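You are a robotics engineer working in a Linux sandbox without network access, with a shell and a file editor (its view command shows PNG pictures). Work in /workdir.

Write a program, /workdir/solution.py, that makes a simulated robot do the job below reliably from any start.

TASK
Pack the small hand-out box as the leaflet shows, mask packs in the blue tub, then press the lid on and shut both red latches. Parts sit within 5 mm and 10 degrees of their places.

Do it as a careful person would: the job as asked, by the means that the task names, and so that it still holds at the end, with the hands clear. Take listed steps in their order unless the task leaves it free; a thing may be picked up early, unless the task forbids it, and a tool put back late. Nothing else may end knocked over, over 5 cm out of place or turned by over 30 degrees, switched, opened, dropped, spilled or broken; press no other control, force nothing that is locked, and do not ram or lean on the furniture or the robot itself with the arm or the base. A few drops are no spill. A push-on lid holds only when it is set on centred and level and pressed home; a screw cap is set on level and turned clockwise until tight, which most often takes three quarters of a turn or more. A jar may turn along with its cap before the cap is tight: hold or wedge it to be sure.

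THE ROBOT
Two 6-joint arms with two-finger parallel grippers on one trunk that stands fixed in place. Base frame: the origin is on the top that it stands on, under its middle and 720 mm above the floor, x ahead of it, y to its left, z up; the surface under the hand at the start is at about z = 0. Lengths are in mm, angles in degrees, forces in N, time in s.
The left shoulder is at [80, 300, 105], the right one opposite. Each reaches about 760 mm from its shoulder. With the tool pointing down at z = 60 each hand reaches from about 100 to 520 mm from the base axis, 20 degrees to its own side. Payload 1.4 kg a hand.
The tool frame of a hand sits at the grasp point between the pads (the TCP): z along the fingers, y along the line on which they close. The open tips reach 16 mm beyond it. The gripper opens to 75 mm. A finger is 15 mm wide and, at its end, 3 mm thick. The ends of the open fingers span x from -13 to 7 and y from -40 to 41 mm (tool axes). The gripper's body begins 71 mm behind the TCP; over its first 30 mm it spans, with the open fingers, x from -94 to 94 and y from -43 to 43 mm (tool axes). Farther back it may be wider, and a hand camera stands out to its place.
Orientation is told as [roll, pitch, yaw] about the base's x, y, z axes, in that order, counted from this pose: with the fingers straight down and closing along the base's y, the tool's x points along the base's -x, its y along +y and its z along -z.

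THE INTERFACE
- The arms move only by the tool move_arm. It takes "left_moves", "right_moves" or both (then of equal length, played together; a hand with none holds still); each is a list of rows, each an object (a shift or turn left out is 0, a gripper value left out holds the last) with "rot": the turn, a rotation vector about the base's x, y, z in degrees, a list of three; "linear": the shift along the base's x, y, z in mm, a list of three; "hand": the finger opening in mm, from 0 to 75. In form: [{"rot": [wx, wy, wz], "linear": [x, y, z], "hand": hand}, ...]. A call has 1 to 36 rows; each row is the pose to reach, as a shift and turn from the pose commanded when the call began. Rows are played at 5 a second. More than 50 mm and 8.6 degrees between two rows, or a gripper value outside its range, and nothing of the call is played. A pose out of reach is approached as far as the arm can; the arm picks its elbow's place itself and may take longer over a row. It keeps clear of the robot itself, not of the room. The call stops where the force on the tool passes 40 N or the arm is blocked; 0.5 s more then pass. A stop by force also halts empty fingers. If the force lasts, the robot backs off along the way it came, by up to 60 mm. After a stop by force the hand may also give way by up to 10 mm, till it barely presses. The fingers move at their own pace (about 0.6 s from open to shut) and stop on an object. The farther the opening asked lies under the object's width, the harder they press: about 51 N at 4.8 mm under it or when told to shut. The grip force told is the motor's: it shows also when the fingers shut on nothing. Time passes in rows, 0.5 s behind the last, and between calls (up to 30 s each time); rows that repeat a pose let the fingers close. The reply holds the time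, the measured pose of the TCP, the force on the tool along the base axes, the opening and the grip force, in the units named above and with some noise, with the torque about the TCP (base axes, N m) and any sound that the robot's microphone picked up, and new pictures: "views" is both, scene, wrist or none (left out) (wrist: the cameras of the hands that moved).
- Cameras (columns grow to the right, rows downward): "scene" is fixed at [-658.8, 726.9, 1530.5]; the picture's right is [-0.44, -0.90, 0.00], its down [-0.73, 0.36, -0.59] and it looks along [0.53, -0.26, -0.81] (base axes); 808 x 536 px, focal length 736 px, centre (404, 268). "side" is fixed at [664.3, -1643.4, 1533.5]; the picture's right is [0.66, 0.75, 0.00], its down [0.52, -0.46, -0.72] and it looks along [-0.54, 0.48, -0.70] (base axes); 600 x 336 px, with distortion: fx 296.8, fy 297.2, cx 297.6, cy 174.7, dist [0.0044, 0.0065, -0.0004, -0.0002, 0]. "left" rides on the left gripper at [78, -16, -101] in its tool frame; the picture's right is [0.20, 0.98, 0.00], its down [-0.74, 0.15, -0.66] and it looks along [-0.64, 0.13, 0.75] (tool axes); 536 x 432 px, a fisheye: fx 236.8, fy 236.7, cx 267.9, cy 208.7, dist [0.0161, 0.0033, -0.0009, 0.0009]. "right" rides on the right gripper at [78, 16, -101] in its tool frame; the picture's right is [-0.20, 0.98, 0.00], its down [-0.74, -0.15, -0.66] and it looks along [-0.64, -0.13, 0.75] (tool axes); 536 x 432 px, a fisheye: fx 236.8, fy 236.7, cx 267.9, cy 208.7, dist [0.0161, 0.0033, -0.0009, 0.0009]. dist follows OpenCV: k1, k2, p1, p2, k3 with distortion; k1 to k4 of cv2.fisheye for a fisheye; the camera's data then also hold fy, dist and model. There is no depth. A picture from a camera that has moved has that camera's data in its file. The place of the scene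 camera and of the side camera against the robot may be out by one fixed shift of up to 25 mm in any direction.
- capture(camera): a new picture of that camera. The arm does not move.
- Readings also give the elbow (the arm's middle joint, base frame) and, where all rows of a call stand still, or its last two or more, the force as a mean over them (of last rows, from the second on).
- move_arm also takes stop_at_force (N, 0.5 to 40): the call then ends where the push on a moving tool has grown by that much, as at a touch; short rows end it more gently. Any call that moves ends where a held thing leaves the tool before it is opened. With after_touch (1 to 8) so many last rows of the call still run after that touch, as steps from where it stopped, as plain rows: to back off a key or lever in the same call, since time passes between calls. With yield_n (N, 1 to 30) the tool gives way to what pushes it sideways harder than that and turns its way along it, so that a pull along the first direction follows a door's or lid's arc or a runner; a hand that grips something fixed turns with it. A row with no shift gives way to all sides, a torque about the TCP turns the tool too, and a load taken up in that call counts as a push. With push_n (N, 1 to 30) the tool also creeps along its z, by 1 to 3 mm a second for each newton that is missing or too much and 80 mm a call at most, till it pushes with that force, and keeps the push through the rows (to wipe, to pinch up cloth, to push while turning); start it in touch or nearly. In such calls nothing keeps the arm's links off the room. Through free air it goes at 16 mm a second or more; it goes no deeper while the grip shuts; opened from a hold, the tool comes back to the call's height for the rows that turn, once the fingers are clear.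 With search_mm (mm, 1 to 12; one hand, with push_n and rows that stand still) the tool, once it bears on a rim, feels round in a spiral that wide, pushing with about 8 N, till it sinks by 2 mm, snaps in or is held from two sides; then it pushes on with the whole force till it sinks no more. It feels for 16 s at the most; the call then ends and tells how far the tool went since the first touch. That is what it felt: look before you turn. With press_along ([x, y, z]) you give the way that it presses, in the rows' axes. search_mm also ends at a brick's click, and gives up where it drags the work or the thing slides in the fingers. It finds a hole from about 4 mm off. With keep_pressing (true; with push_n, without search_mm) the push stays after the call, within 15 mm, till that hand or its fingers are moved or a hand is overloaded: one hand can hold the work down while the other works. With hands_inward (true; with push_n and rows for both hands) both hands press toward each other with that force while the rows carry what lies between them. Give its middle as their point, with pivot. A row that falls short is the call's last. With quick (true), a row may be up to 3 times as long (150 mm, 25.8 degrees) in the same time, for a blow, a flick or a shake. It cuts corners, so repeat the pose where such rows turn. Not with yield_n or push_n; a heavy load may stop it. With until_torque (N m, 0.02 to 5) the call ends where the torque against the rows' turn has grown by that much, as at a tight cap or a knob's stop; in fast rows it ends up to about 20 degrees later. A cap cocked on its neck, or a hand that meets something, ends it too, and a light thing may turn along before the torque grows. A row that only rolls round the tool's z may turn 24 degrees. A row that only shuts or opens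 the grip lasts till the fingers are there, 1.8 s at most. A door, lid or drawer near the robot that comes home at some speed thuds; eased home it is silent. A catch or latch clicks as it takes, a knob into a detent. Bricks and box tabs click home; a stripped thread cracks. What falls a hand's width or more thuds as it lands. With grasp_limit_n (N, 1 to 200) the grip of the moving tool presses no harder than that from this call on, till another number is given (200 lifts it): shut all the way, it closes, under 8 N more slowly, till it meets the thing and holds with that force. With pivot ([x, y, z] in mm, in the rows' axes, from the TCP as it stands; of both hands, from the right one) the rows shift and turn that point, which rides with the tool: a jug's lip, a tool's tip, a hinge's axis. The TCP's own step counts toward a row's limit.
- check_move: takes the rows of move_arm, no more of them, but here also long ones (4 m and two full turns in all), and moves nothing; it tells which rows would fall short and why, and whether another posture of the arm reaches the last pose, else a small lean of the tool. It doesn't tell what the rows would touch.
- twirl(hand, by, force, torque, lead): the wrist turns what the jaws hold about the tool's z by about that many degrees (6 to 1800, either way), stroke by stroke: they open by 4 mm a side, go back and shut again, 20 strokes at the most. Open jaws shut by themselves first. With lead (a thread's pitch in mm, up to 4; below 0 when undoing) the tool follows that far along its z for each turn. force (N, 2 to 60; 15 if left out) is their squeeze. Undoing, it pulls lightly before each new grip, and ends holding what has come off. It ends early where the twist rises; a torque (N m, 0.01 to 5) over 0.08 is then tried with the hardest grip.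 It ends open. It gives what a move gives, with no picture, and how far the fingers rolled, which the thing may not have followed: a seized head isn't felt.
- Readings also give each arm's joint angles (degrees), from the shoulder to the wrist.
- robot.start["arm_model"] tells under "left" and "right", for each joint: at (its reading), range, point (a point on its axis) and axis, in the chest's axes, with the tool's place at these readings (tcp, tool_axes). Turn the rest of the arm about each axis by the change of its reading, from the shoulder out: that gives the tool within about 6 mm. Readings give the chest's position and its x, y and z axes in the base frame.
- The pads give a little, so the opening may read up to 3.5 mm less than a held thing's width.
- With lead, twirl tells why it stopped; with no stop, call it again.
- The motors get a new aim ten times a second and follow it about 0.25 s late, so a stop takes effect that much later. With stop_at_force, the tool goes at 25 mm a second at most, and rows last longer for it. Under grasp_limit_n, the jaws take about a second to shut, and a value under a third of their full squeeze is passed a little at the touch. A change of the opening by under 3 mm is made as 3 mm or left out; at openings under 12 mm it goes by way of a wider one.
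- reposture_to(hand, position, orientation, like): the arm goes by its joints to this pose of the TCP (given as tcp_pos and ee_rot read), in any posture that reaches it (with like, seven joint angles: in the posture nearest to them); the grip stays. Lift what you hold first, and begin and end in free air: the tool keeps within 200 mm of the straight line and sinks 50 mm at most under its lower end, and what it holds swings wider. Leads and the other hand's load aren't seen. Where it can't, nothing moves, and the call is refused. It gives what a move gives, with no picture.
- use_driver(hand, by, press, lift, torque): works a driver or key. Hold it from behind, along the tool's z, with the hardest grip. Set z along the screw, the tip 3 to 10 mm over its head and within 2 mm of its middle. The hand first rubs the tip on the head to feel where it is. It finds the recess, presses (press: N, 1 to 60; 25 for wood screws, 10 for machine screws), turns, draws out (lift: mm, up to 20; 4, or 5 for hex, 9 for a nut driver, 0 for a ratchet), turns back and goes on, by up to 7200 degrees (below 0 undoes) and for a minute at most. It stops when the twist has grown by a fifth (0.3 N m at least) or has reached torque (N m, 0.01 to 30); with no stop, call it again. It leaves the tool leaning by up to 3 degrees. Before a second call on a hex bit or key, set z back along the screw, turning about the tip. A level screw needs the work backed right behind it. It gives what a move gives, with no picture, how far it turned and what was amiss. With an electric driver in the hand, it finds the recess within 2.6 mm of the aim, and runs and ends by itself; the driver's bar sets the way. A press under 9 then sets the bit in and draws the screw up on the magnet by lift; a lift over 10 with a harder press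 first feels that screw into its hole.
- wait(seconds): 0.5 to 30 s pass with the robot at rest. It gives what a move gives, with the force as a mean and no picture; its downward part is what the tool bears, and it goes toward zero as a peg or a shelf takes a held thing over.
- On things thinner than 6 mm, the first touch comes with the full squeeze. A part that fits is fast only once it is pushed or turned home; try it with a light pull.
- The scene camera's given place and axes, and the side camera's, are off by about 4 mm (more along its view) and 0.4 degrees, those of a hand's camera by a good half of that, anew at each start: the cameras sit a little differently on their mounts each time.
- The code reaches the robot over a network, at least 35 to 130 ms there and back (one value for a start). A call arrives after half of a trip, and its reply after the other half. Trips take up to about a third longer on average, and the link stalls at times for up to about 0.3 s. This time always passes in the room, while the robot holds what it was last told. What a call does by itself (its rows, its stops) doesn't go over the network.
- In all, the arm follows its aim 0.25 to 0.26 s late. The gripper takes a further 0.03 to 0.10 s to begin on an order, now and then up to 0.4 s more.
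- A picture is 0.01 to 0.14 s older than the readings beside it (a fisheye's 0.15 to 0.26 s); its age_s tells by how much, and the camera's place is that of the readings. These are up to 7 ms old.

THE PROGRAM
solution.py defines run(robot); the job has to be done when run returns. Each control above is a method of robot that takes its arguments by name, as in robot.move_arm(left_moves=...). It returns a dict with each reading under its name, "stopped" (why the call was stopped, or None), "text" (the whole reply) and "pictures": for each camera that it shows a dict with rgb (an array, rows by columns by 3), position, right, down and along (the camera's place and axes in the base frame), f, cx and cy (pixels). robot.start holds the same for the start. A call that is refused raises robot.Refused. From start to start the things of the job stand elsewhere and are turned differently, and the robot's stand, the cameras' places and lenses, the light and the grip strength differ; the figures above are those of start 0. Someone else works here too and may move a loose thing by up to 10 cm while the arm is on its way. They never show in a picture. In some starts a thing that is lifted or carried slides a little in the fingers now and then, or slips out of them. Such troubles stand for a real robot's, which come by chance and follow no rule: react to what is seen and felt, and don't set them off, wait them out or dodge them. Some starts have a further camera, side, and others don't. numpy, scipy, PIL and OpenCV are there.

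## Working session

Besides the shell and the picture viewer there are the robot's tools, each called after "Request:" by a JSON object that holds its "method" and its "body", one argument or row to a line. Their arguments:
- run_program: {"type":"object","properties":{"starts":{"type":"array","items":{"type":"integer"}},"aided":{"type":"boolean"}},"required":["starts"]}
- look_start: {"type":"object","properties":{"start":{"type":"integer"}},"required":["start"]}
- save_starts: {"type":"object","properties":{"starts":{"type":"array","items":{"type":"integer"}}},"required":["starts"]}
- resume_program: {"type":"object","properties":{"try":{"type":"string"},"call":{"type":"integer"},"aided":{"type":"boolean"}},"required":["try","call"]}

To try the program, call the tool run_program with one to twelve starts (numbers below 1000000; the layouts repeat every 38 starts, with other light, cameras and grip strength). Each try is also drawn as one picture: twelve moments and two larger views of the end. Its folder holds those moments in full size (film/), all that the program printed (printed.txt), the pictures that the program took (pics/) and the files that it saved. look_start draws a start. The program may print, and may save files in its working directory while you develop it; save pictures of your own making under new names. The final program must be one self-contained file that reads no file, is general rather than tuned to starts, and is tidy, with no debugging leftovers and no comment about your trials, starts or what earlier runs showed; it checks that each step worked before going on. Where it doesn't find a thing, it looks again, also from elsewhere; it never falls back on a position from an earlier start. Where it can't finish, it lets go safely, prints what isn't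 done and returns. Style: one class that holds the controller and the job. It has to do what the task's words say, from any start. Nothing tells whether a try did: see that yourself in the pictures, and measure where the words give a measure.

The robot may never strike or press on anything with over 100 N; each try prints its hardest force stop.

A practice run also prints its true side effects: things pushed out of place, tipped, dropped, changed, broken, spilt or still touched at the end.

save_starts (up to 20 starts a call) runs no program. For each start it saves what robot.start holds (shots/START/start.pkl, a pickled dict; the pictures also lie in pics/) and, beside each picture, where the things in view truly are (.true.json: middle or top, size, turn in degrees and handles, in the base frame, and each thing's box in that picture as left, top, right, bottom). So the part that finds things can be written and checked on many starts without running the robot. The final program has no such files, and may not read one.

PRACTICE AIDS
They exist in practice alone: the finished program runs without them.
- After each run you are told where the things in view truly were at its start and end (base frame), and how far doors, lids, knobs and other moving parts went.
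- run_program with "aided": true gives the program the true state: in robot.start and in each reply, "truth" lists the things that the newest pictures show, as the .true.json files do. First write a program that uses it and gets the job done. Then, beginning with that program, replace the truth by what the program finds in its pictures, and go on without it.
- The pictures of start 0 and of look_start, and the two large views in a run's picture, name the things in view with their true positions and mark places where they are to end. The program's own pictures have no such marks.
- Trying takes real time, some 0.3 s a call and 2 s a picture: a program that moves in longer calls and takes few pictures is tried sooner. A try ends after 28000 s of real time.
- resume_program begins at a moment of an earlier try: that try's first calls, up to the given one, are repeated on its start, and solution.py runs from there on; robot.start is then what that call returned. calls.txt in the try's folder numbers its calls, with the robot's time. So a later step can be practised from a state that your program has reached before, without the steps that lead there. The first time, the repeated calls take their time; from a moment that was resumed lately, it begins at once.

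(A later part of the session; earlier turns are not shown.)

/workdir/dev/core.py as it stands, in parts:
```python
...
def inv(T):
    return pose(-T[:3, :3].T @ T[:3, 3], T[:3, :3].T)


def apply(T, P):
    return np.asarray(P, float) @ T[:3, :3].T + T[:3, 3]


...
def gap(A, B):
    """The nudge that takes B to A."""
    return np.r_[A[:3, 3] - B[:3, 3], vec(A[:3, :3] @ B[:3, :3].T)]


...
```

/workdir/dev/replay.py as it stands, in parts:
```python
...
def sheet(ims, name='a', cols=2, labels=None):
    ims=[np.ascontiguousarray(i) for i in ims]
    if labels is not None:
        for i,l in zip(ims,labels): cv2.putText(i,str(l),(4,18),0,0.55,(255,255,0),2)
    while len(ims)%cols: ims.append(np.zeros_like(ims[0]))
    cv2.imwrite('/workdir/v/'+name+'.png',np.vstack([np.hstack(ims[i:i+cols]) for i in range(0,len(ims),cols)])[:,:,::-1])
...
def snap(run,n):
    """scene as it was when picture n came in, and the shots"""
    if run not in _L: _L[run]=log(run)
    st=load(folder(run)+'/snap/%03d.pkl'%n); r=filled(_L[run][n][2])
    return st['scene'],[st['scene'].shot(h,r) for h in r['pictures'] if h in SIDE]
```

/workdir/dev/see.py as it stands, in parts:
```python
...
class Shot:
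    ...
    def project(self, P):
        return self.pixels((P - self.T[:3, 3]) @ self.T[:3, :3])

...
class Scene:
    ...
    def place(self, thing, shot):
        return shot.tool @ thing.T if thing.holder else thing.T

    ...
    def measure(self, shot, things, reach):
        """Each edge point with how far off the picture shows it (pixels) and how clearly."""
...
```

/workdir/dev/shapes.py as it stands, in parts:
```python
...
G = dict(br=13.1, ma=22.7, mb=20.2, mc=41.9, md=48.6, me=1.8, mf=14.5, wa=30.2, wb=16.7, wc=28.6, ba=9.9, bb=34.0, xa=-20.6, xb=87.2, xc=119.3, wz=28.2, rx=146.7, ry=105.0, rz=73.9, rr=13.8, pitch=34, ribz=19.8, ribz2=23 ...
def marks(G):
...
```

```bash
cd /workdir/dev; cat see.py
```

```text
from shapes import *

# ---------------------------------------------------------------- pictures

ROWS = 304


def hull(V, eye):
    """Those of the points V that make their outline as seen from eye, in order."""
    d = unit(V.mean(0) - eye)
    u = unit(np.cross(d, (0.31, 0.52, 0.8)))
    Q = (V - eye) @ np.column_stack([u, np.cross(d, u), d])
    order = cv2.convexHull((1000 * Q[:, :2] / np.maximum(Q[:, 2:], 1)).astype(np.float32), returnPoints=False).ravel()
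    return np.r_[order, order[0]]


def spread(V, order, step):
    """Evenly spaced places along a polyline: the two ends of each one's segment and its share of it."""
    a, b = order[:-1], order[1:]
    length = norm(V[b] - V[a])
    run = np.r_[0, np.cumsum(length)]
    n = max(1, int(run[-1] / step))
    s = (np.arange(n) + 0.5) * run[-1] / n
    k = np.searchsorted(run, s) - 1
    return a[k], b[k], ((s - run[k]) / length[k])[:, None]


def sample(image, uv):
    uv = uv.astype(np.float32)
    if uv.ndim == 2:
        return sample(image, uv[:, None])[:, 0]
    return cv2.remap(image, uv[..., 0], uv[..., 1], cv2.INTER_LINEAR, borderMode=cv2.BORDER_CONSTANT)


def ramp(x, low, high):
    return np.clip((x - low) / (high - low), 0, 1)


class Shot:
    """A hand camera's picture: its lens, its colour maps and the arm's readings."""

    def __init__(self, hand, reply):
        pic = reply['pictures'][hand]
        self.hand, self.width = hand, reply[hand + '_width']
        self.q = ik(hand, read_pose(reply, hand))
        self.focal, self.centre = np.array([pic['f'], pic['fy']]), np.array([pic['cx'], pic['cy']])
        self.dist = np.r_[np.array(pic['dist'])[::-1], 1]
        self.rgb = pic['rgb'][:ROWS]
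        self.slack = np.zeros(6)
        self.T = self.tool = self.clear = self.maps = self.patches = None

    def pixels(self, Q):
        r = np.hypot(Q[..., 0], Q[..., 1]) + 1e-9
        angle = np.arctan2(r, Q[..., 2])
        bent = angle * np.polyval(self.dist, np.minimum(angle * angle, 2.5))
        return Q[..., :2] * (bent / r)[..., None] * self.focal + self.centre

    def project(self, P):
        return self.pixels((P - self.T[:3, 3]) @ self.T[:3, :3])

    def sees(self, uv):
        return sample(self.clear, uv) > 0.9

    def mask_hand(self):
        """Marks the pixels that lie in the lens's circle and not on the hand."""
        hidden = np.zeros(self.rgb.shape[:2], np.uint8)
        eye = apply(inv(self.tool), self.T[:3, 3])
        for V in [finger(self.width, s, k) for s in (1, -1) for k in range(3)] + [corners(slab(-90, 10, -48, 48, -75, -60))]:
            a, b, f = spread(V, hull(V, eye), 2.0)
            cv2.fillPoly(hidden, [self.project(apply(self.tool, V[a] + (V[b] - V[a]) * f)).astype(np.int32)], 1)
        clear = np.zeros_like(hidden)
        cv2.circle(clear, tuple(self.centre.astype(int)), 260, 1, -1)
        clear[:2] = clear[-2:] = 0
        self.clear = (clear * (1 - cv2.dilate(hidden, np.ones((9, 9), np.uint8)))).astype(np.float32)

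    def table_colours(self):
        x, y = np.meshgrid(np.arange(100, 520, 12.0), np.arange(-450, 600, 12.0))
        uv = self.project(np.c_[x.ravel(), y.ravel(), np.zeros(x.size)])
        uv = uv[self.sees(uv)]
        return sample(cv2.blur(self.rgb, (3, 3)), uv).astype(float) if len(uv) else np.zeros((0, 3))

    def develop(self, tint):
        """Contrast maps to find edges in, and maps of how much each pixel looks like each kind of thing."""
        image = cv2.GaussianBlur(self.rgb.astype(np.float32), (0, 0), 0.7) / tint.astype(np.float32)
        level = np.percentile(image.mean(2)[self.clear > 0], 75)
        R, G, B = cv2.split(image / np.float32(level))
        Y = (R + G + B) / 3
        near, wide = cv2.GaussianBlur(Y, (0, 0), 3) + 0.1, cv2.GaussianBlur(Y, (0, 0), 10) + 0.1
        self.maps = [Y / wide, (G - R - 2 * np.maximum(B - G, 0)) / near, (B - R) / near, (R - B) / near, (R - G) / near,
                     -Y / wide, 3 * Y / wide]
        self.tones = np.dstack([R, G, B]) / near[..., None]
        u, v = (R - G) / (Y + 0.05), (G - B) / (Y + 0.05)
        blue = ramp(-u, 0.08, 0.22) * ramp(-v, 0.03, 0.13)
        self.hues = {GREEN: ramp(-u, 0.15, 0.35) * ramp(v, 0, 0.12), BLUE: blue, DARK: blue,
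                     ORANGE: ramp(u, 0.25, 0.45) * ramp(v, 0.17, 0.32), RED: ramp(u, 0.35, 0.65) * ramp(-v, -0.3, -0.17)}
        lights = {GREEN: ramp(Y, 0.15, 0.3), BLUE: ramp(Y, 0.4, 0.6), DARK: ramp(-Y, -0.65, -0.45), ORANGE: ramp(Y, 0.25, 0.45), RED: 1}
        self.patches = {colour: self.hues[colour] * light for colour, light in lights.items()}

    def contrast(self, colour, uv, n, half, offsets):
        """How much each offset along n looks like the end of a patch of that colour or, with a half width, like a bright strip."""
        def at(o):
            return uv[:, None] + n[:, None] * o[..., None]

        def fall(image, o):
            return sample(image, at(o - 0.8)) - sample(image, at(o + 0.8))

        offsets, image = np.broadcast_to(offsets, (len(uv), len(offsets))), self.maps[colour]
        if half.max() > 0:
            half = np.maximum(half, 1.2)[:, None]
            return np.sqrt(np.maximum(fall(image, offsets + half), 0) * np.maximum(-fall(image, offsets - half), 0))
        found = np.maximum(fall(image, offsets), 0)
        if colour in self.hues and colour != DARK:
            found += 0.35 * norm(fall(self.tones, offsets)) * sample(self.hues[colour], at(offsets - 2.2))
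        return found


# ---------------------------------------------------------------- what is where

# An arm's errors: joint zeros, shift and tilt of its foot, the camera's mount, sag, joint gains.
ARM_SPREAD = np.array([1, 1, 1.2, 4, 3, 2.5] + [15, 10, 10, 0.7, 0.8] + [2.6, 2.6, 2.6, 0.25, 0.25, 0.25] + [0.1, 0.1, 0.35] + [0.006] * 6)
ARM_MEAN = np.array([0, 0.4, -0.6, 0, 0, 0] + [0, 0, -2, 0, -0.7] + [0, 0, 0, -0.1, -0.2, 0] + [-0.03, 0.03, 0.3]
                    + [-0.004, -0.001, 0.006, -0.002, 0.005, -0.001])
# What changes in them from one posture to the next.
ARM_DRIFT = np.array([0.06, 0.06, 0.08, 0.15, 0.15, 0.15] + [0.4, 0.4, 0.3] + [0] * 17)
MOUNT = slice(11, 17)
NA = len(ARM_SPREAD)
SLACK = np.array([0.5, 0.5, 0.5, 0.15, 0.15, 0.15])
STANDING = np.array([12, 12, 0.3, 0.15, 0.15, 8])
EDGE_NOISE = 1.3


def joint_terms(q):
    """How each of the zeros, sags and gains bears on each joint."""
    lean, fore, pitch = np.radians([q[1], q[1] + q[2] - 90, q[1] + q[2] + q[3] - 180])
    wrist = -1.7 * np.sin(pitch)
    elbow = 4.9 * np.cos(fore - 0.24) + wrist
    sag = np.zeros((6, 3))
    sag[1, 0], sag[2, 1], sag[3, 2] = 8.5 * np.sin(lean) + elbow - 8.5, elbow - 5, wrist
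    return np.hstack([np.eye(6), np.zeros((6, 11)), sag, np.diag(q - (0, 25, 73, 80, 90, 0))])


def pivoted(T, about):
    """The nudges of T for shifts and for turns about a point, as columns."""
    A = np.eye(6)
    A[:3, 3:] = np.radians(np.cross(np.eye(3), T[:3, 3] - about)).T
    return A


class Thing:
    """Something of the job. T is its pose in the base frame, or in the tool frame of its holder."""

    def __init__(self, kind, T):
        self.kind, self.T = kind, T
        self.holder = self.grip = None
        self.packed = self.knocked = False
        self.marks, self.solids, self.clear_solids = MARKS[kind], SOLIDS[kind], CLEAR_SOLIDS.get(kind, [])
        self.bounds = BOUNDS[kind]


class Scene:
    """One joint estimate of the arms' errors and the things' poses, fitted to edges in the pictures."""

    def __init__(self, start):
        self.errors = {hand: ARM_MEAN for hand in SIDE}
        self.mount, self.tint, self.greys = {}, {}, {hand: [] for hand in SIDE}
        for hand in SIDE:
            pic = start['pictures'][hand]
            axes = Rotation.from_matrix(np.column_stack([pic['right'], pic['down'], pic['along']])).as_matrix()
            self.mount[hand] = inv(read_pose(start, hand)) @ pose(pic['position'], axes)
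        self.things = []
        self.cov = np.diag(np.tile(ARM_SPREAD, 2) ** 2)
        for hand in SIDE:
            A = np.zeros((3, 2 * NA))
            A[:, self.columns(hand)] = self.sensitivity(hand, ik(hand, polar(hand, 0, 340, 130)), np.eye(4))[:3]
            A[:, self.columns(hand)[MOUNT]] = 0
            self.cov = np.linalg.inv(np.linalg.inv(self.cov) + A.T @ A / 5.0 ** 2)

    def columns(self, what):
        if isinstance(what, str):
            return NA * list(SIDE).index(what) + np.arange(NA)
        return 2 * NA + 6 * self.things.index(what) + np.arange(6)

    def add(self, kind, T, spread_=STANDING):
        thing = Thing(kind, T)
        self.things.append(thing)
        self.cov = np.pad(self.cov, (0, 6))
        self.doubt(thing, spread_)
        return thing

    def remove(self, thing):
        columns = self.columns(thing)
        self.cov = np.delete(np.delete(self.cov, columns, 0), columns, 1)
        self.things.remove(thing)

    def doubt(self, what, by, anew=False):
        columns = self.columns(what)
        if anew:
            self.cov[columns] = self.cov[:, columns] = 0
        self.cov[columns, columns] += np.square(by)

    def loosen(self, things, by, about):
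        """Allows that the things have moved as one, by a shift and a turn about a point."""
        A = np.zeros((len(self.cov), 6))
        for thing in things:
            A[self.columns(thing)] = pivoted(thing.T, about)
        self.cov = self.cov + (A * np.square(by)) @ A.T

    def tie(self, thing, frame, place):
        """A thing stands at a place on a frame: it is as level as that, and from now on it moves with the frame."""
        thing.T = nudge(place, np.clip(gap(thing.T, place), -3, 3) * (1, 1, 0, 0, 0, 1))
        A = np.eye(len(self.cov))
        A[self.columns(thing)] = pivoted(thing.T, frame.T[:3, 3]) @ A[self.columns(frame)]
        self.cov = A @ self.cov @ A.T
        self.doubt(thing, (1, 1, 0.3, 0.4, 0.3, 0.7))

    def foot(self, hand):
        e, at = self.errors[hand], pose(shoulder(hand))
        return nudge(at, np.r_[e[6:11], 0]) @ inv(at)

    def true_pose(self, hand, q):
        """Where the tool really is when its joints read q."""
        return self.foot(hand) @ fk(hand, q + joint_terms(q) @ self.errors[hand])

    def joints_for(self, hand, T):
        """What the joints read when the tool really is at T."""
        true = ik(hand, inv(self.foot(hand)) @ T)
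        return true - joint_terms(true - self.errors[hand][:6]) @ self.errors[hand]

    def sensitivity(self, hand, q, mount):
        """The nudge of a frame on the tool for each of the arm's errors."""
        terms = joint_terms(q)
        points, axes, tool = chain(hand, q + terms @ self.errors[hand])
        at, R = apply(tool, mount[:3, 3]), tool[:3, :3]
        A = np.vstack([np.radians(np.cross(axes, at - points)).T, axes.T]) @ terms
        A[:3, 6:9], A[3:5, 9:11] = np.eye(3), np.eye(2)
        A[:3, 9:11] = np.radians(np.cross(np.eye(3)[:2], at - points[0])).T
        A[:3, 11:14] = A[3:, 14:17] = R
        return A

    def aim(self, shot):
        shot.tool = nudge(self.true_pose(shot.hand, shot.q), shot.slack)
        shot.T = shot.tool @ nudge(self.mount[shot.hand], self.errors[shot.hand][MOUNT])

    def shot(self, hand, reply):
        shot = Shot(hand, reply)
        self.aim(shot)
        shot.mask_hand()
        colours = shot.table_colours()
        colours = colours[(colours.min(1) > 50) & (colours.max(1) < 250)]
        self.greys[hand].append(colours[::4] / colours[::4].mean(1, keepdims=True))
        greys = np.vstack(self.greys[hand][:12])
        shot.develop(np.median(greys, 0) if len(greys) > 30 else np.ones(3))
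        return shot

    def place(self, thing, shot):
        return shot.tool @ thing.T if thing.holder else thing.T

    def hidden(self, shot, P, owner=None):
        """Which of the points lie behind a solid thing."""
        eye, out = shot.T[:3, 3], np.zeros(len(P), bool)
        for thing in self.things:
            if thing.holder not in (None, shot.hand):
                continue
            back = inv(self.place(thing, shot))
            boxes, start = np.array(thing.solids + thing.clear_solids * (thing.kind == 'lid')), apply(back, eye)
            ray = apply(back, P) - start + 1e-6
            ends = (boxes[None] - start) / ray[:, None, None]
            enter, leave = ends.min(2).max(2), ends.max(2).min(2)
            own = owner == self.things.index(thing)
            behind = (enter < leave) & (leave > 0) & (enter < (1 - np.where(own, 12, 1) / norm(ray))[:, None])
            behind[own, len(thing.solids):] = False
            out |= behind.any(1)
        return out

    def edges(self, shot, things):
        """Points along the things' marks that the shot can show, with the direction across each mark."""
        eye, parts = shot.T[:3, 3], []
        for thing in things:
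            T = self.place(thing, shot)
            local = apply(inv(T), eye)
            if thing.holder not in (None, shot.hand) or norm(local) > (800 if thing.kind == 'box' else 650):
                continue
            for k, (colour, half, V, facing) in enumerate(thing.marks):
                if half < 0 and shot.width > 1:
                    continue
                order = np.arange(len(V)) if half else hull(V, local)
                a, b, f = spread(V, order, 3.0 if colour == ORANGE or half < 0 else 6.0)
                P = V[a] + (V[b] - V[a]) * f
                across = unit(np.cross(V[b] - V[a], P - local))
                if np.sum(across * (P - V.mean(0))) < 0:
                    across = -across
                part = np.c_[P, apply(T, P), across @ T[:3, :3].T,
                             np.tile((self.things.index(thing), colour, half, k), (len(P), 1)), a, b, f]
                parts.append(part[np.sum(unit(P * facing) * unit(local - P), 1) > 0.36] if facing else part)
        E = np.vstack(parts) if parts else np.zeros((0, 16))
        if len(E):
            E = E[shot.sees(shot.project(E[:, 3:6])) | (E[:, 11] < 0)]
        if len(E):
            E = E[~self.hidden(shot, E[:, 3:6], E[:, 9])]
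        uv = shot.project(E[:, 3:6])
        step = shot.project(E[:, 3:6] + E[:, 6:9]) - uv
        return dict(local=E[:, :3], P=E[:, 3:6], across=E[:, 6:9], owner=E[:, 9].astype(int), colour=E[:, 10].astype(int),
                    uv=uv, n=unit(step), scale=norm(step), half=E[:, 11] * norm(step), mark=E[:, 12].astype(int), abf=E[:, 13:])

    def responses(self, shot, e, offsets):
        out = np.zeros((len(e['uv']), len(offsets)), np.float32)
        for colour, strip in set(zip(e['colour'], e['half'] > 0)):
            k = (e['colour'] == colour) & ((e['half'] > 0) == strip)
            out[k] = shot.contrast(colour, e['uv'][k], e['n'][k], e['half'][k], offsets)
        return out

    def measure(self, shot, things, reach):
        """Each edge point with how far off the picture shows it (pixels) and how clearly."""
        e = self.edges(shot, things)
        offsets = np.arange(-reach, reach + 0.1, 0.5)
        found = self.responses(shot, e, offsets)
        rows, last = np.arange(len(found)), len(offsets) - 2
        k = np.clip(np.argmax(found * np.exp(-(offsets / reach) ** 2), 1), 1, last)
        for _ in range(2):
            k = np.clip(k + np.sign(found[rows, k + 1] - found[rows, k]).clip(0).astype(int) - (found[rows, k - 1] > found[rows, k]), 1, last)
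        a, b, c = found[rows, k - 1], found[rows, k], found[rows, k + 1]
        e['off'] = offsets[k] + 0.5 * np.clip(0.5 * (a - c) / np.minimum(a - 2 * b + c, -1e-6), -1, 1)
        e['clarity'] = ramp(b, 0.025, np.where(e['colour'] == GREY, 0.08, 0.16)) * (b >= np.maximum(a, c))
        e['good'] = e['clarity'] * ramp(np.abs(e['off']) / np.maximum(e['scale'], 1.2), 1.6, 0.8)
        return e

    def slopes(self, e, about):
        """Pixels that each edge point moves across its mark for a nudge about a point."""
        g = e['across'] * e['scale'][:, None]
        return np.hstack([g, np.radians(np.cross(e['P'] - about, g))])

    def jacobian(self, shot, e):
        """Pixels that each edge point moves for each unknown; the last six columns are for the shot's own slack."""
        J = np.zeros((len(e['uv']), len(self.cov) + 6))
        arm = self.columns(shot.hand)
        J[:, arm] = -self.slopes(e, shot.T[:3, 3]) @ self.sensitivity(shot.hand, shot.q, self.mount[shot.hand])
        J[:, -6:] = -self.slopes(e, shot.tool[:3, 3])
        for owner in np.unique(e['owner']):
            thing, k = self.things[owner], np.flatnonzero(e['owner'] == owner)
            slopes = self.slopes(e, self.place(thing, shot)[:3, 3])[k]
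            if thing.holder:
                slopes = (slopes.reshape(-1, 3) @ shot.tool[:3, :3]).reshape(-1, 6)
                J[np.ix_(k, np.setdiff1d(np.arange(J.shape[1]), arm[MOUNT]))] = 0
            J[np.ix_(k, self.columns(thing))] = slopes
        return J

    def shift(self, step):
        for hand in SIDE:
            self.errors[hand] = self.errors[hand] + step[self.columns(hand)]
        for thing in self.things:
            thing.T = nudge(thing.T, step[self.columns(thing)])

    def state(self):
        return dict(self.errors), list(self.things), [thing.T for thing in self.things], self.cov.copy()

    def restore(self, state):
        self.errors, self.things, self.cov = dict(state[0]), list(state[1]), state[3].copy()
        for thing, T in zip(self.things, state[2]):
            thing.T = T

    def seek(self, shot, things):
        """Searches all that is still in doubt for the best match with one picture, and goes there."""
        self.aim(shot)
        e = self.edges(shot, things)
        if len(e['uv']) < 12:
            return
        offsets = np.arange(-40, 40.1, 0.5)
        found = np.minimum(self.responses(shot, e, offsets), np.where(e['colour'] == GREY, 0.15, 0.4)[:, None])
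        found = cv2.GaussianBlur(found, (0, 1), 2.5)
        found[:, [0, -1]] = 0
        L = np.linalg.cholesky(self.cov)
        U, S, V = (part[..., :8] if i < 2 else part[:8] for i, part in enumerate(np.linalg.svd(self.jacobian(shot, e)[:, :-6] @ L, False)))
        rng, rows = np.random.default_rng(0), np.arange(len(found))
        tries = np.vstack([np.zeros(8), rng.normal(size=(5000, 8))])
        for width in 0.55 ** np.arange(1, 8):
            at = np.clip(np.round(2 * (tries @ (U * S).T - offsets[0])).astype(int), 0, len(offsets) - 1)
            best = tries[np.argsort(0.05 * np.sum(tries ** 2, 1) - found[rows, at].sum(1))[:40]]
            tries = np.vstack([best, best[rng.integers(0, 40, 1500)] + rng.normal(size=(1500, 8)) * width])
        self.shift(L @ V.T @ best[0])
        self.aim(shot)

    def fit(self, shots, things, reaches=(5, 4, 3, 3), keep=True):
        """Draws the estimate toward the pictures. With keep, what they tell is also counted as known from now on."""
        prior = np.linalg.inv(self.cov)
        n = len(prior)
        moved = np.concatenate([np.zeros(n)] + [shot.slack for shot in shots])
        for reach in reaches:
            H = np.zeros((len(moved), len(moved)))
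            H[:n, :n], H[n:, n:] = prior, np.diag(np.tile(SLACK, len(shots)) ** -2)
            pull = -H @ moved
            for i, shot in enumerate(shots):
                self.aim(shot)
                e = shot.e = self.measure(shot, things, reach)
                J, k = self.jacobian(shot, e), np.r_[:n, n + 6 * i + np.arange(6)]
                weight = e['w'] = e['clarity'] / (1 + (e['off'] / (0.45 * reach)) ** 2) ** 2 / EDGE_NOISE ** 2
                H[np.ix_(k, k)] += J.T @ (J * weight[:, None])
                pull[k] += J.T @ (weight * e['off'])
            step = np.linalg.solve(H, pull)
            moved += step
            self.shift(step)
            for i, shot in enumerate(shots):
                shot.slack = moved[n + 6 * i:n + 6 * i + 6].copy()
                self.aim(shot)
        if keep:
            self.cov = np.linalg.inv(H)[:n, :n]

    def support(self, shots, thing):
        """The share of a thing's edge points that the pictures bear out, and how many of them they could show."""
        found = [self.measure(shot, [thing], 3) for shot in shots]
        good = np.concatenate([e['good'] for e in found])
        return good.sum() / max(len(good), 1), len(good)

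    def snap(self, shots, thing, axes, reaches=(8, 5, 3, 3)):
        """Draws one thing alone toward the pictures. The columns of axes are the nudges that it may take, each as large
        as is likely. Returns how much the pictures speak for the pose that it comes to."""
        moved = np.zeros(axes.shape[1])
        for reach in reaches:
            H, pull, evidence = np.eye(len(moved)), -moved, 0
            for shot in shots:
                e = self.measure(shot, [thing], reach)
                J = self.slopes(e, self.place(thing, shot)[:3, 3])
                J = (J.reshape(-1, 3) @ (shot.tool[:3, :3] if thing.holder else np.eye(3))).reshape(-1, 6) @ axes
                weight = e['clarity'] / (1 + (e['off'] / (0.45 * reach)) ** 2) ** 2 / EDGE_NOISE ** 2
                H, pull = H + J.T @ (J * weight[:, None]), pull + J.T @ (weight * e['off'])
                evidence += np.sum((e['good'] - 0.45) * np.minimum(e['scale'], 1.5))
            step = np.linalg.solve(H, pull)
            moved, thing.T = moved + step, nudge(thing.T, axes @ step)
        return evidence - 0.5 * moved @ moved
```

```bash
cd /workdir/dev; cat find.py; cat replay.py nt.sh lk.py pk.py ed.py
```

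```text
from see import *

# ---------------------------------------------------------------- finding things

CELL = 3.0
GRID = np.stack(np.meshgrid(np.arange(0, 790, CELL), np.arange(-790, 850, CELL), indexing='ij'), -1)
# What each kind shows from above: colour, height, half length, half width.
TOPS = {'mask': (GREEN, 56, 49, 8.5), 'wipes': (BLUE, 54, 46, 10), 'bottle': (ORANGE, 59, 9, 9),
        'tub': (DARK, 35, 55, 94), 'lid': (RED, 31, 59, 8.5)}
COUNTS = {'tub': 1, 'lid': 1, 'mask': 5, 'wipes': 5, 'bottle': 5}


def plan_view(shots, colour, z, grow=0):
    """One colour's map of the level z, as the shots agree on it."""
    P = np.dstack([GRID, np.full(GRID.shape[:2], z)])
    total, weights = 0, 0.03
    for shot in shots:
        uv, away = shot.project(P), norm(P - shot.T[:3, 3])
        weight = sample(shot.clear, uv) * (300 / np.maximum(away, 250)) ** 2 * (shot.T[2, 3] - z) / away
        patch = sample(shot.patches[colour] * shot.clear, uv)
        if grow:
            patch = cv2.dilate(cv2.blur(patch, (5, 5)), cv2.getStructuringElement(cv2.MORPH_ELLIPSE, (grow, grow)))
        total, weights = total + weight * patch, weights + weight
    return (total / weights).astype(np.float32)


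def peaks(scores, yaws, apart, count, least):
    """The best places in a stack of score maps, one map for each yaw."""
    best, which, out = np.max(scores, 0), np.argmax(scores, 0), []
    while len(out) < count and best.max() > least:
        at = np.unravel_index(np.argmax(best), best.shape)
        out.append((best[at], flat(*GRID[at], yaws[which[at]])))
        best[norm(GRID - GRID[at]) < apart] = 0
    return out


def patch_places(shots, colour, z, length, width, count):
    """Places where a rectangle of one colour stands out at the level z."""
    view, yaws = plan_view(shots, colour, z), np.arange(0, 180, 180 if length == width else 5)
    n = int((np.hypot(length, width) + 12) / CELL)
    around = np.stack(np.meshgrid(*[np.arange(-n, n + 1) * CELL] * 2, indexing='ij'), -1)
    scores = []
    for yaw in yaws:
        outside = np.max(np.abs(around @ rz(yaw)[:2, :2]) - (length, width), -1)
        inner, rim = ramp(-outside, 0, 3), ramp(outside, 1, 4) * (outside < 12)
        scores.append(cv2.filter2D(view, -1, inner / inner.sum() - 0.7 * rim / rim.sum(), borderType=cv2.BORDER_CONSTANT))
    return peaks(scores, yaws, max(min(length, width) + 12, 0.6 * length), count, 0.15)


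def box_places(shots):
    """Places with a red latch at either end."""
    view = cv2.GaussianBlur(plan_view(shots, RED, 62, 9), (0, 0), 4)
    yaws = np.arange(0, 180, 2)
    ends = [[sample(view, (GRID - GRID[0, 0] + s * 175 * rz(yaw)[:2, 0])[..., ::-1] / CELL) for s in (1, -1)] for yaw in yaws]
    return peaks([np.sqrt(a * b) for a, b in ends], yaws, 50, 3, 0.1)


class Finder(Scene):
    """A scene that can also find its things."""

    def richest(self, shots, things):
        for shot in shots:
            self.aim(shot)
        counts = [np.sum(self.edges(shot, things)['scale']) for shot in shots]
        return [shots[i] for i in np.argsort(counts)[::-1] if counts[i] > 0]

    def find_box(self, shots):
        """Finds the box, and with it the greater part of the arms' errors."""
        before, tried = self.state(), []
        for _, T in box_places(shots):
            for turn in (0, 180):
                box = self.add('box', T @ flat(0, 0, turn), [15, 15, 0.3, 0.1, 0.1, 4])
                loose, good = self.cov.copy(), self.richest(shots, [box])[:8]
                for shot in good:
                    shot.slack = np.zeros(6)
                    self.seek(shot, [box])
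                    if shot is good[0]:
                        self.seek(shot, [box])
                    self.fit([shot], [box], (5, 4, 3), keep=self.support([shot], box)[0] > 0.4)
                self.cov = loose
                self.fit(good, [box], (4, 3), keep=False)
                tried.append((self.support(good, box)[0], self.state()))
                self.restore(before)
            if max(score for score, _ in tried) > 0.6:
                break
        if not tried:
            return None
        score, state = max(tried, key=lambda found: found[0])
        if score < 0.4:
            return None
        self.restore(state)
        for shot in shots:
            shot.slack = np.zeros(6)
            self.aim(shot)
        return self.things[-1]

    def clashes(self, thing):
        """Whether a thing would share table room with another."""
        low, high = thing.bounds
        points = apply(thing.T, low + (high - low) * (0.12 + 0.19 * np.indices((5, 5, 5)).reshape(3, -1).T))
        for other in self.things:
            if other is not thing and not other.holder:
                at = apply(inv(other.T), points)
                if np.all((at > other.bounds[0]) & (at < other.bounds[1]), 1).any():
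                    return True
        return False

    def find(self, shots, kind):
        """Adds the things of a kind that are still missing, as far as the shots show them."""
        missing = COUNTS[kind] - sum(thing.kind == kind for thing in self.things)
        found = []
        for score, T in patch_places(shots, *TOPS[kind], 3 * COUNTS[kind] + 2) if missing else []:
            before = self.state()
            thing = self.add(kind, T, STANDING / (2, 2, 1, 1, 1, 2))
            good = [] if self.clashes(thing) else self.richest(shots, [thing])[:5]
            if good:
                slack = [shot.slack for shot in good]
                self.fit(good, [thing], (6, 4, 3), keep=False)
                found.append((score + self.support(good, thing)[0], thing.T, score))
                for shot, old in zip(good, slack):
                    shot.slack = old
            self.restore(before)
        found.sort(key=lambda f: -f[0])
        self.found = (kind, [(round(float(f[2]), 2), round(float(f[0] - f[2]), 2)) for f in found][:missing + 1])  #D
        for score, T, _ in found:
            if missing and score > 1.2:
                thing = self.add(kind, T)
                if self.clashes(thing):
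                    self.remove(thing)
                else:
                    missing -= 1
        for shot in shots:
            self.aim(shot)

    def follow(self, shot, unsure):
        """Updates the estimate, but for the unsure things, from a new picture. Returns the things that should show and don't."""
        self.doubt(shot.hand, ARM_DRIFT)
        before, lost = self.state(), []
        for _ in range(2):
            self.restore(before)
            shot.slack, things = np.zeros(6), [thing for thing in self.things if thing not in [*lost, *unsure]]
            self.seek(shot, things)
            self.fit([shot], things)
            e = self.measure(shot, things, 3)
            shares = {self.things[k]: (e['good'][e['owner'] == k].mean(), np.sum(e['scale'][e['owner'] == k])) for k in np.unique(e['owner'])}
            gone = [thing for thing, (share, amount) in shares.items() if share < 0.3 and amount > 14 and not thing.holder]
            shot.shares = shares  #D
            lost += gone
            if not gone:
                break
        return lost

    def slid(self, shot, thing):
        """Checks whether a held thing has slid or swung between the pads, and follows it if so."""
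        start, at, tried = thing.T, apply(thing.T, thing.grip.at), []
        swings = range(-48, 49, 8) if thing.knocked or thing.kind in ('tub', 'lid') else [0]
        for swing, sink in [(0, 0)] + [(a, z) for a in swings for z in (0, 6, 12) if a or z]:
            thing.T = pose(at + UP * sink, ry(swing)) @ pose(-at) @ start
            evidence = self.snap([shot], thing, pivoted(thing.T, at) * (4, 0.4, 4, 0.5, 4, 0.5))
            tried.append((evidence - 3 * bool(swing) - sink / 4, thing.T))
        thing.T = max(tried, key=lambda found: found[0])[1]
        moved = gap(thing.T, start)
        shot.tried = [(round(float(e)), round(gap(T, start)[4])) for e, T in tried]  #D
        if abs(moved[4]) < 5 and norm(moved[:3]) < 4:
            thing.T = start
            return False
        self.doubt(thing, np.full(6, 0.05), anew=True)
        self.loosen([thing], (2, 0.5, 2, 0.8, 3, 0.8), at)
        return True

    def settle(self, shot, thing, guesses):
        """Takes the pose near one of the guesses that fits the picture best; the first is the likeliest. Tells whether any fits."""
        tried = []
        self.aim(shot)
        for guess in guesses:
            thing.T = guess
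            evidence = self.snap([shot], thing, pivoted(guess, guess[:3, 3]) * (2.5, 2.5, 0.7, 2, 1.5, 2))
            tried.append((evidence - 4 * bool(tried), thing.T))
        thing.T = max(tried, key=lambda found: found[0])[1]
        share, count = self.support([shot], thing)
        shot.tried = [round(float(e)) for e, T in tried], round(float(share), 2), count  #D
        return share > 0.3 or count < 8

    def sight_latch(self, shot, hinge):
        """Where a latch's hinge is, how far the latch is swung up, and the share of it that the picture bears out."""
        lid = np.zeros(shot.clear.shape, np.uint8)
        cv2.fillPoly(lid, [shot.project(apply(hinge @ inv(HINGE), [(100, 0, 0)] + [(153, y, 0) for y in range(-60, 61, 20)])).astype(np.int32)], 1)
        gain = (2 * shot.hues[RED] - 1 + lid * (1 - shot.hues[RED])) * shot.clear

        def match(guess):
            T, covered = hinge @ pose(guess[:3], ry(-guess[3])), np.zeros(gain.shape, np.uint8)
            for part in LATCH:
                V = np.vstack([corners(part), corners(part) * (1, 0, 1)])
                cv2.fillConvexPoly(covered, cv2.convexHull((16 * shot.project(apply(T, V))).astype(np.int32)), 1, shift=4)
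            area = np.sum(shot.clear[covered > 0])
            return np.sum(gain[covered > 0]) - 6 * np.sum((guess[:3] / (8, 3, 1)) ** 2), area

        guesses = [np.array([x, 0, 0, angle], float) for x in range(-36, 37, 4) for angle in range(-12, 91, 11)]
        found = []
        for best in sorted(guesses, key=lambda guess: -match(guess)[0])[:5]:
            for size in (2, 2, 1, 1, 1, 0.5, 0.5):
                steps = [(x, 0, 0, a) for x in (-1, 0, 1) for a in (-3, 0, 3)] + [(0, 1, 0, 0), (0, -1, 0, 0), (0, 0, 0.5, 0), (0, 0, -0.5, 0)]
                best = max(np.clip(best + size * np.array(steps), (-99, -9, -9, -14), 92), key=lambda guess: match(guess)[0])
            found.append((*match(best), best))
        score, area, best = max(found, key=lambda f: f[0])
        return hinge @ pose(best[:3]), best[3], (1 + score / max(area, 1)) / 2

    def grasp(self, thing, hand, tool, grip):
        """The pads have closed on a thing: they have centred it and turned it to lie flat on them."""
        T = inv(tool) @ thing.T
        at, across = apply(T, grip.at), T[:3, :3] @ grip.across
        turn = Rotation.align_vectors([(0, np.sign(across[1]), 0)], [across])[0].as_matrix()
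        thing.T, thing.holder, thing.grip = pose(at * (1, 0, 1), turn) @ pose(-at) @ T, hand, grip
        self.doubt(thing, np.full(6, 0.05), anew=True)
        self.loosen([thing], (1.2, 0.5, 1.2, 0.8, 1.5, 0.8), apply(thing.T, grip.at))

    def release(self, thing, tool, doubt):
        thing.T, thing.holder, thing.knocked = tool @ thing.T, None, False
        self.doubt(thing, doubt, anew=True)
from devrun import *
import glob, sys
def sheet(ims, name='a', cols=2, labels=None):
    ims=[np.ascontiguousarray(i) for i in ims]
    if labels is not None:
        for i,l in zip(ims,labels): cv2.putText(i,str(l),(4,18),0,0.55,(255,255,0),2)
    while len(ims)%cols: ims.append(np.zeros_like(ims[0]))
    cv2.imwrite('/workdir/v/'+name+'.png',np.vstack([np.hstack(ims[i:i+cols]) for i in range(0,len(ims),cols)])[:,:,::-1])
def folder(run): return glob.glob(f'/workdir/runs/{run}')[0]
def log(run):
    out={}; files=sorted(f for f in glob.glob(folder(run)+'/pics/*.png') if os.path.basename(f)[:3]!='000' and ('left' in f or 'right' in f))
    files.sort(key=lambda f:int(os.path.basename(f).split('_')[0]))
    with open(folder(run)+'/log.pkl','rb') as f:
        while True:
            try: n,name,kw,r=pickle.load(f)
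            except EOFError: break
            out[n]=(name,kw,r)
    need=[p for n in out for c,p in sorted(out[n][2]['pictures'].items()) if c in SIDE]
    for p,f in zip(need[::-1],files[::-1]): p['file']=f
    return out
def filled(r):
    return dict(r,pictures={c:dict(p,rgb=cv2.imread(p['file'])[:,:,::-1]) for c,p in r['pictures'].items() if 'file' in p})
LOUD=[]
class Done(Exception): pass
class Fake:
    Refused=KeyError; steps=99
    def __init__(s,run,at,until,looked=None):
        s.L,s.calls,s.until,s.cb=log(run),at,until,looked
    def __getattr__(s,name):
        def call(**kw):
            s.calls+=1
            if s.calls>s.until or s.calls not in s.L: raise Done
            return filled(s.L[s.calls][2])
        return call
    def checkpoint(s,job): pass
    def write(s,*w):
        if LOUD: print(*w)
    def looked(s,job,shot):
        if s.cb: s.cb(job,shot)
def job_at(run,call,looked=None,until=None):
    at=max(int(os.path.basename(f)[:-4]) for f in glob.glob(folder(run)+'/ck/*.pkl') if int(os.path.basename(f)[:-4])<=call)
    job=Packer.__new__(Packer); job.__dict__.update(load(folder(run)+'/ck/%03d.pkl'%at),robot=Fake(run,at,until or call,looked))
    return job
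def rerun(run,call,until,looked=None):
    job=job_at(run,call,looked,until)
    try: job.run()
    except Done: pass
    return job

_L={}
def snap(run,n):
    """scene as it was when picture n came in, and the shots"""
    if run not in _L: _L[run]=log(run)
    st=load(folder(run)+'/snap/%03d.pkl'%n); r=filled(_L[run][n][2])
    return st['scene'],[st['scene'].shot(h,r) for h in r['pictures'] if h in SIDE]
#!/bin/bash
# brief notes of a run
grep -E "rests|====|SLID|SLIP|ASIDE|NOT SEEN|lid at|latch|swung|heard|stop|LOST${2}" /workdir/runs/$1/notes.txt | grep -v "changed by as much" | cut -c1-150
from replay import *
run=sys.argv[1]; L=log(run); ims=[]; names=sys.argv[2].split(',')
for n in names:
    f=glob.glob(f'{folder(run)}/look/{int(n):03d}.jpg') if n[0]!='+' else []
    if f: im=cv2.imread(f[0])[:,:,::-1]
    else:
        im=cv2.resize(list(filled(L[int(n)][2])['pictures'].values())[0]['rgb'][:304],None,fx=1.5,fy=1.5,interpolation=cv2.INTER_CUBIC); im=(255*(im/255.)**0.7).astype(np.uint8)
    ims.append(im)
sheet(ims,labels=names)
from replay import *
run=sys.argv[1]; L=log(run); ims=[]; names=[]
k=float(sys.argv[3]) if len(sys.argv)>3 else 1
want=sys.argv[2]
for n in L:
    if want=='all' or ('-' in want and int(want.split('-')[0])<=n<=int(want.split('-')[1])) or str(n) in want.split(','):
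        for c,p in filled(L[n][2])['pictures'].items():
            im=p['rgb'][20:280,88:448]
            ims.append(cv2.resize((255*(im/255.)**0.7).astype(np.uint8),None,fx=k,fy=k,interpolation=cv2.INTER_CUBIC)); names.append('%d%s'%(n,c[0]))
sheet(ims,cols=int(1500/360/k),labels=names)
def sub(f,a,b,n=1):
    s=open(f).read(); assert s.count(a)>=1,(f,a); assert n!=1 or s.count(a)==1,(f,a,s.count(a)); open(f,'w').write(s.replace(a,b))
def between(f,a,b,new):
    s=open(f).read(); i=s.index(a); j=s.index(b,i) if b else len(s); open(f,'w').write(s[:i]+new+s[j:])
```

```bash
cd /workdir/dev; sed -i 's/grep -v "changed by as much"/grep -v -E "changed by as much|stops so far"/' nt.sh; cp -r /workdir/dev /tmp/dev_bak4; awk '$1>=155 && $1<=190' /workdir/runs/023_start9/notes.txt | grep -v "stops so far" | cut -c1-190; python3 lk.py 023_start9 162,163,171,+171
```

```text
156 485 look [ 0.1 -0.   0.2  0.   0.  -0. ] bo0.77/247 li0.56/151 wi0.46/52 
156 485 rests [ 2.6 -0.3  0.3] 0.7 True ([9, -19, -18], 0.68, 29)
156 485 ==== wipes right 2.5 lean 0 at [ 0.  0. 47.] [ 444.7 -430.1] -> [33.3 68.   4. ] 
157 491 look [ 0. -0. -0.  0.  0. -0.]  
158 494 look [ 0.1 -0.  -0.1 -0.   0.   0. ]  
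158 494    over [-0.3 -0.6 -1.5 -0.1  0.1 -0.4]
159 496    line [ 0.5 -0.7 -0.  -0.2 -0.1 -0.3]
160 498    at [-0.3 -0.2 -0.6  0.2  0.1 -0.4]
161 500 grip 20.6 27.4
161 500    slant 1.0 12
162 506 look [ 0.1  0.   0.   0.   0.1 -0. ] bo0.82/199 li0.61/138 wi0.51/42 wi*0.68/17 
162 506    in hand [-2.9 -0.1  2.9 -0.  -0.9 -0.1] 20.6 SLID
163 509 look [ 0.1 -0.   0.1  0.   0.1 -0. ] bo0.87/202 wi0.49/50 wi*0.73/17 
163 509    in hand [-0.6 -0.  -0.3 -0.  -0.6  0. ] 20.6 
163 509    over [ 0.5  0.1 40.7  0.8 -1.2  0.3]
164 512    line [ 1.2  0.  -0.5 -0.1  0.1 -0.1]
165 514    down 14.0 [ 0.4 -0.2 14.9  0.   0.  -0.1]
166 516    leant [ 2.4  2.1 -1.1  0.2 -0.1 -0.1]
167 518    leant [-0.1 -1.9  1.7 -0.1  1.6  0.9]
168 520 stop stopped in row 8 (right hand): the force on the tool changed by as much as was asked; [ 4.2 -0.4  9.8  0.2 -1.1  1. ] [0.3, -1.8, 1.5]
168 520    down -4 [ 5.1 -0.2  5.9  0.2 -1.   1. ]
169 522 stop stopped in row 3 (right hand): the force on the tool changed by as much as was asked; [ 4.6 -0.6  9.8 -0.1 -1.4  0.6] [-0.7, -0.9, 2.0]
169 522    down -4 [ 5.8 -0.7  5.9 -0.1 -1.3  0.6]
171 525 look [-0.1  0.   0.  -0.  -0.  -0. ] bo0.84/161 tu0.56/14 
171 525 rests [-0.9 -0.7 11.4] 12.5 False ([-10, 8, -17], 0.65, 50)
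171 525 ==== wipes right 2.6 lean 0 at [ 0.  0. 47.] [ 519.7 -313.1] -> [33.3 68.   4. ] 
172 530 look [0. 0. 0. 0. 0. 0.]  
173 533 look [ 0.  0. -0.  0.  0. -0.]  
173 533    over [-0.5  0.3  0.4  0.3  0.3 -0.2]
174 535    line [ 0.   0.   0.9 -0.   0.  -0.1]
175 538    at [ 0.1  0.5  2.5 -0.1 -0.2 -0.1]
176 539    at [-0.4 -1.2 -0.5 -0.2 -0.1  0.4]
177 541 grip 20.4 28.5
177 541    slant 0 0
178 546 look [ 0.  -0.   0.1  0.   0.  -0. ] bo0.74/167 wi0.58/59 wi*0.59/32 
178 546    in hand [ 0.1  0.6  0.8 -0.3 -1.   0.4] 20.4 
179 550 look [ 0.1 -0.6  1.   0.   0.  -0.1] bo0.69/149 li0.46/148 wi0.49/59 wi*0.15/37 
179 550    in hand [ 1.8  0.5  0.7 -0.5  1.9 -0.2] 20.6 
179 550    over [26.5  1.9 57.9  1.3 -5.2 -0.6]
180 555    line [19.5  3.   2.1  0.  -5.6  0.5]
181 559    line [16.   2.7 -1.6  0.1 -4.7 -0.2]
182 562    line [ 9.9  3.6 -2.6  0.5 -2.8 -0.5]
183 564    line [ 6.1  3.8 -1.6  0.8 -1.8 -0.3]
184 566 stop stopped in row 4 (right hand): the force on the tool changed by as much as was asked; [12.7  7.  16.7  1.6 -3.7 -0.6] [-0.5, -2.5, 14.9]
184 566    down 14.0 [15.9  8.3 31.1  1.6 -3.6 -0.6]
185 567 stop stopped in row 4 (right hand): the force on the tool changed by as much as was asked; [14.7  6.7 18.   1.7 -4.5 -0.7] [-1.0, -3.3, 1.9]
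185 567    down 14.0 [18.6  8.  32.5  1.7 -4.4 -0.7]
186 570 look [ 0.4 -0.2 -0.9  0.1  0.1  0. ] bo0.73/168 wi0.58/54 wi0.57/38 wi*0.10/26 
186 570    in hand [-29.8   0.4   2.2  -0.1 -33.8   0.3] 20.4 SLID
186 570 ASIDE
189 581    down -4 [ 0.7 -0.1 -2.8  0.3 -0.3 -0.4]
```

View /workdir/v/a.png

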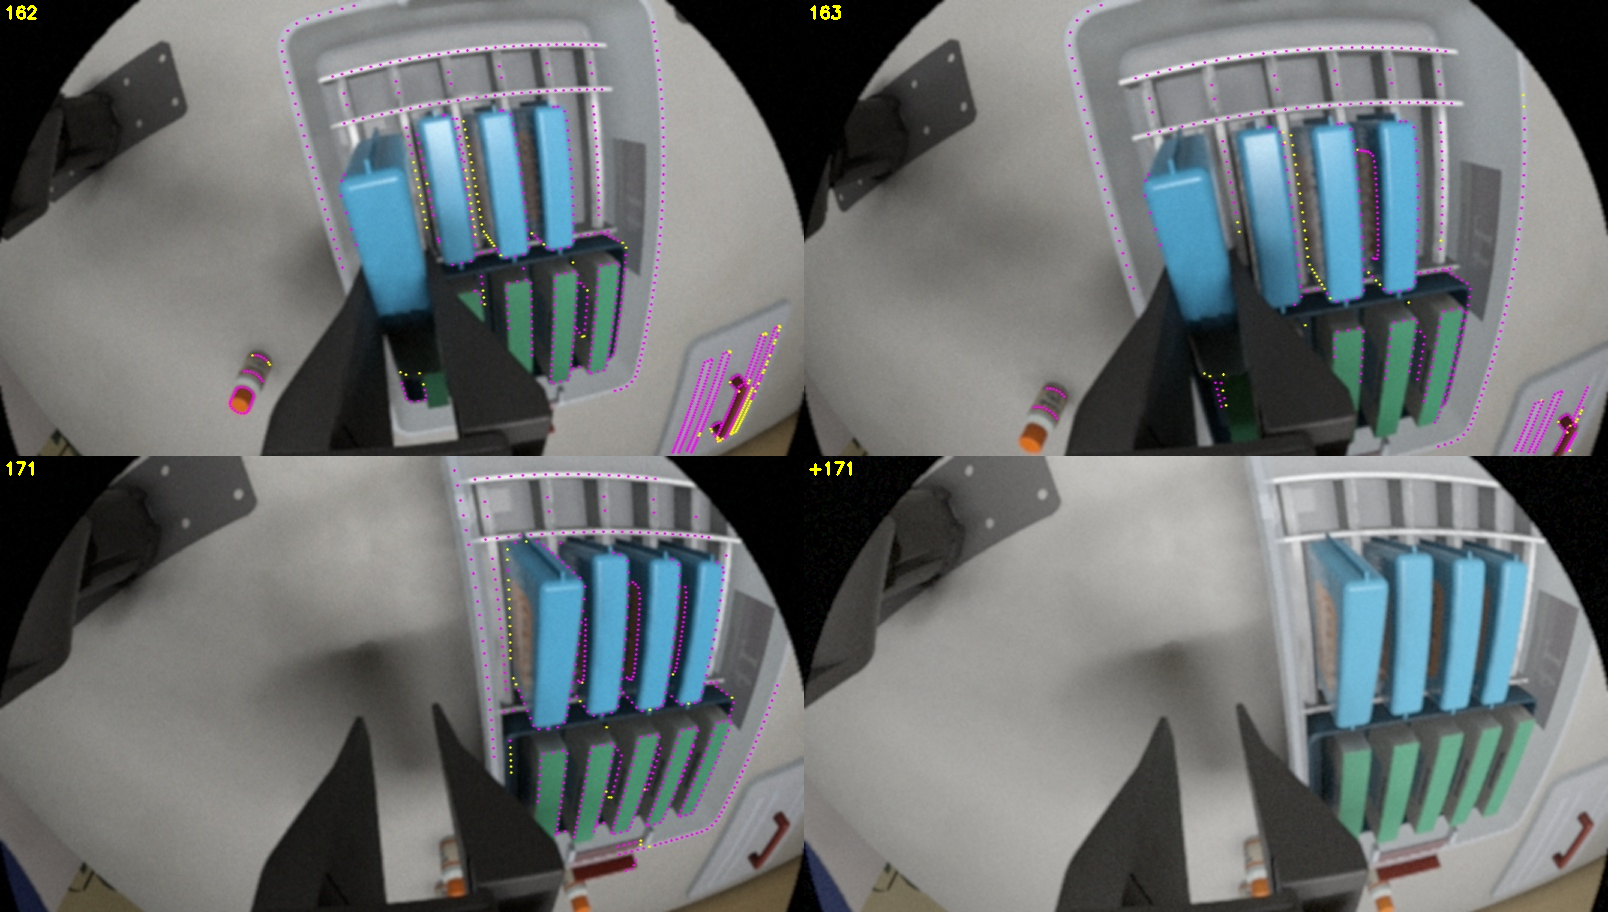

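```bash
cd /workdir/dev; cat > t28.py <<'E'
from replay import *
run='023_start9'
ims=[]
for n in map(int,sys.argv[1].split(',')):
    sc,(s,)=snap(run,n)
    t=[t for t in sc.things if t.holder][0]
    print(n,gap(t.T,inv(t.grip.G)),t.grip.G[:3,:3].round(2).tolist())
    e=sc.measure(s,[t],3)
    print(len(e['uv']),e['scale'].round(1),e['off'].round(1))
    k=5
    im=cv2.resize(s.rgb,None,fx=k,fy=k,interpolation=cv2.INTER_CUBIC); im=(255*(im/255.)**0.7).astype(np.uint8)
    im[...,0]=np.where(cv2.resize(s.clear,None,fx=k,fy=k)>0.9,im[...,0],im[...,0]//2+60)
    T=sc.place(t,s)
    for z in s.project(apply(T,t.marks[0][2])): cv2.circle(im,tuple(np.round((z+.5)*k-.5).astype(int)),2,(0,255,0),-1)
    for z in e['uv']: cv2.circle(im,tuple(np.round((z+.5)*k-.5).astype(int)),3,(255,0,255),-1)
    ims.append(im[60*k:250*k,195*k:345*k])
sheet(ims)
E
python3 t28.py 162,163
```

```text
162 [-0.1 -0.  -0.7  0.  -0.1  0. ] [[-1.0, 0.0, 0.0], [0.0, 1.0, 0.0], [0.0, 0.0, -1.0]]
9 [2.1 2.1 2.2 2.2 2.2 2.1 1.6 1.6 1.5] [-1.4 -1.3 -1.5 -1.5 -2.4 -2.7 -3.  -2.1 -1.2]
163 [-3.  -0.1  2.2 -0.  -1.  -0.1] [[-1.0, 0.0, 0.0], [0.0, 1.0, 0.0], [0.0, 0.0, -1.0]]
9 [2.  2.1 2.1 2.2 2.2 2.1 1.5 1.5 1.5] [ 0.2  0.  -0.  -0.   0.3 -0.   0.5 -0.1  1.7]
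```

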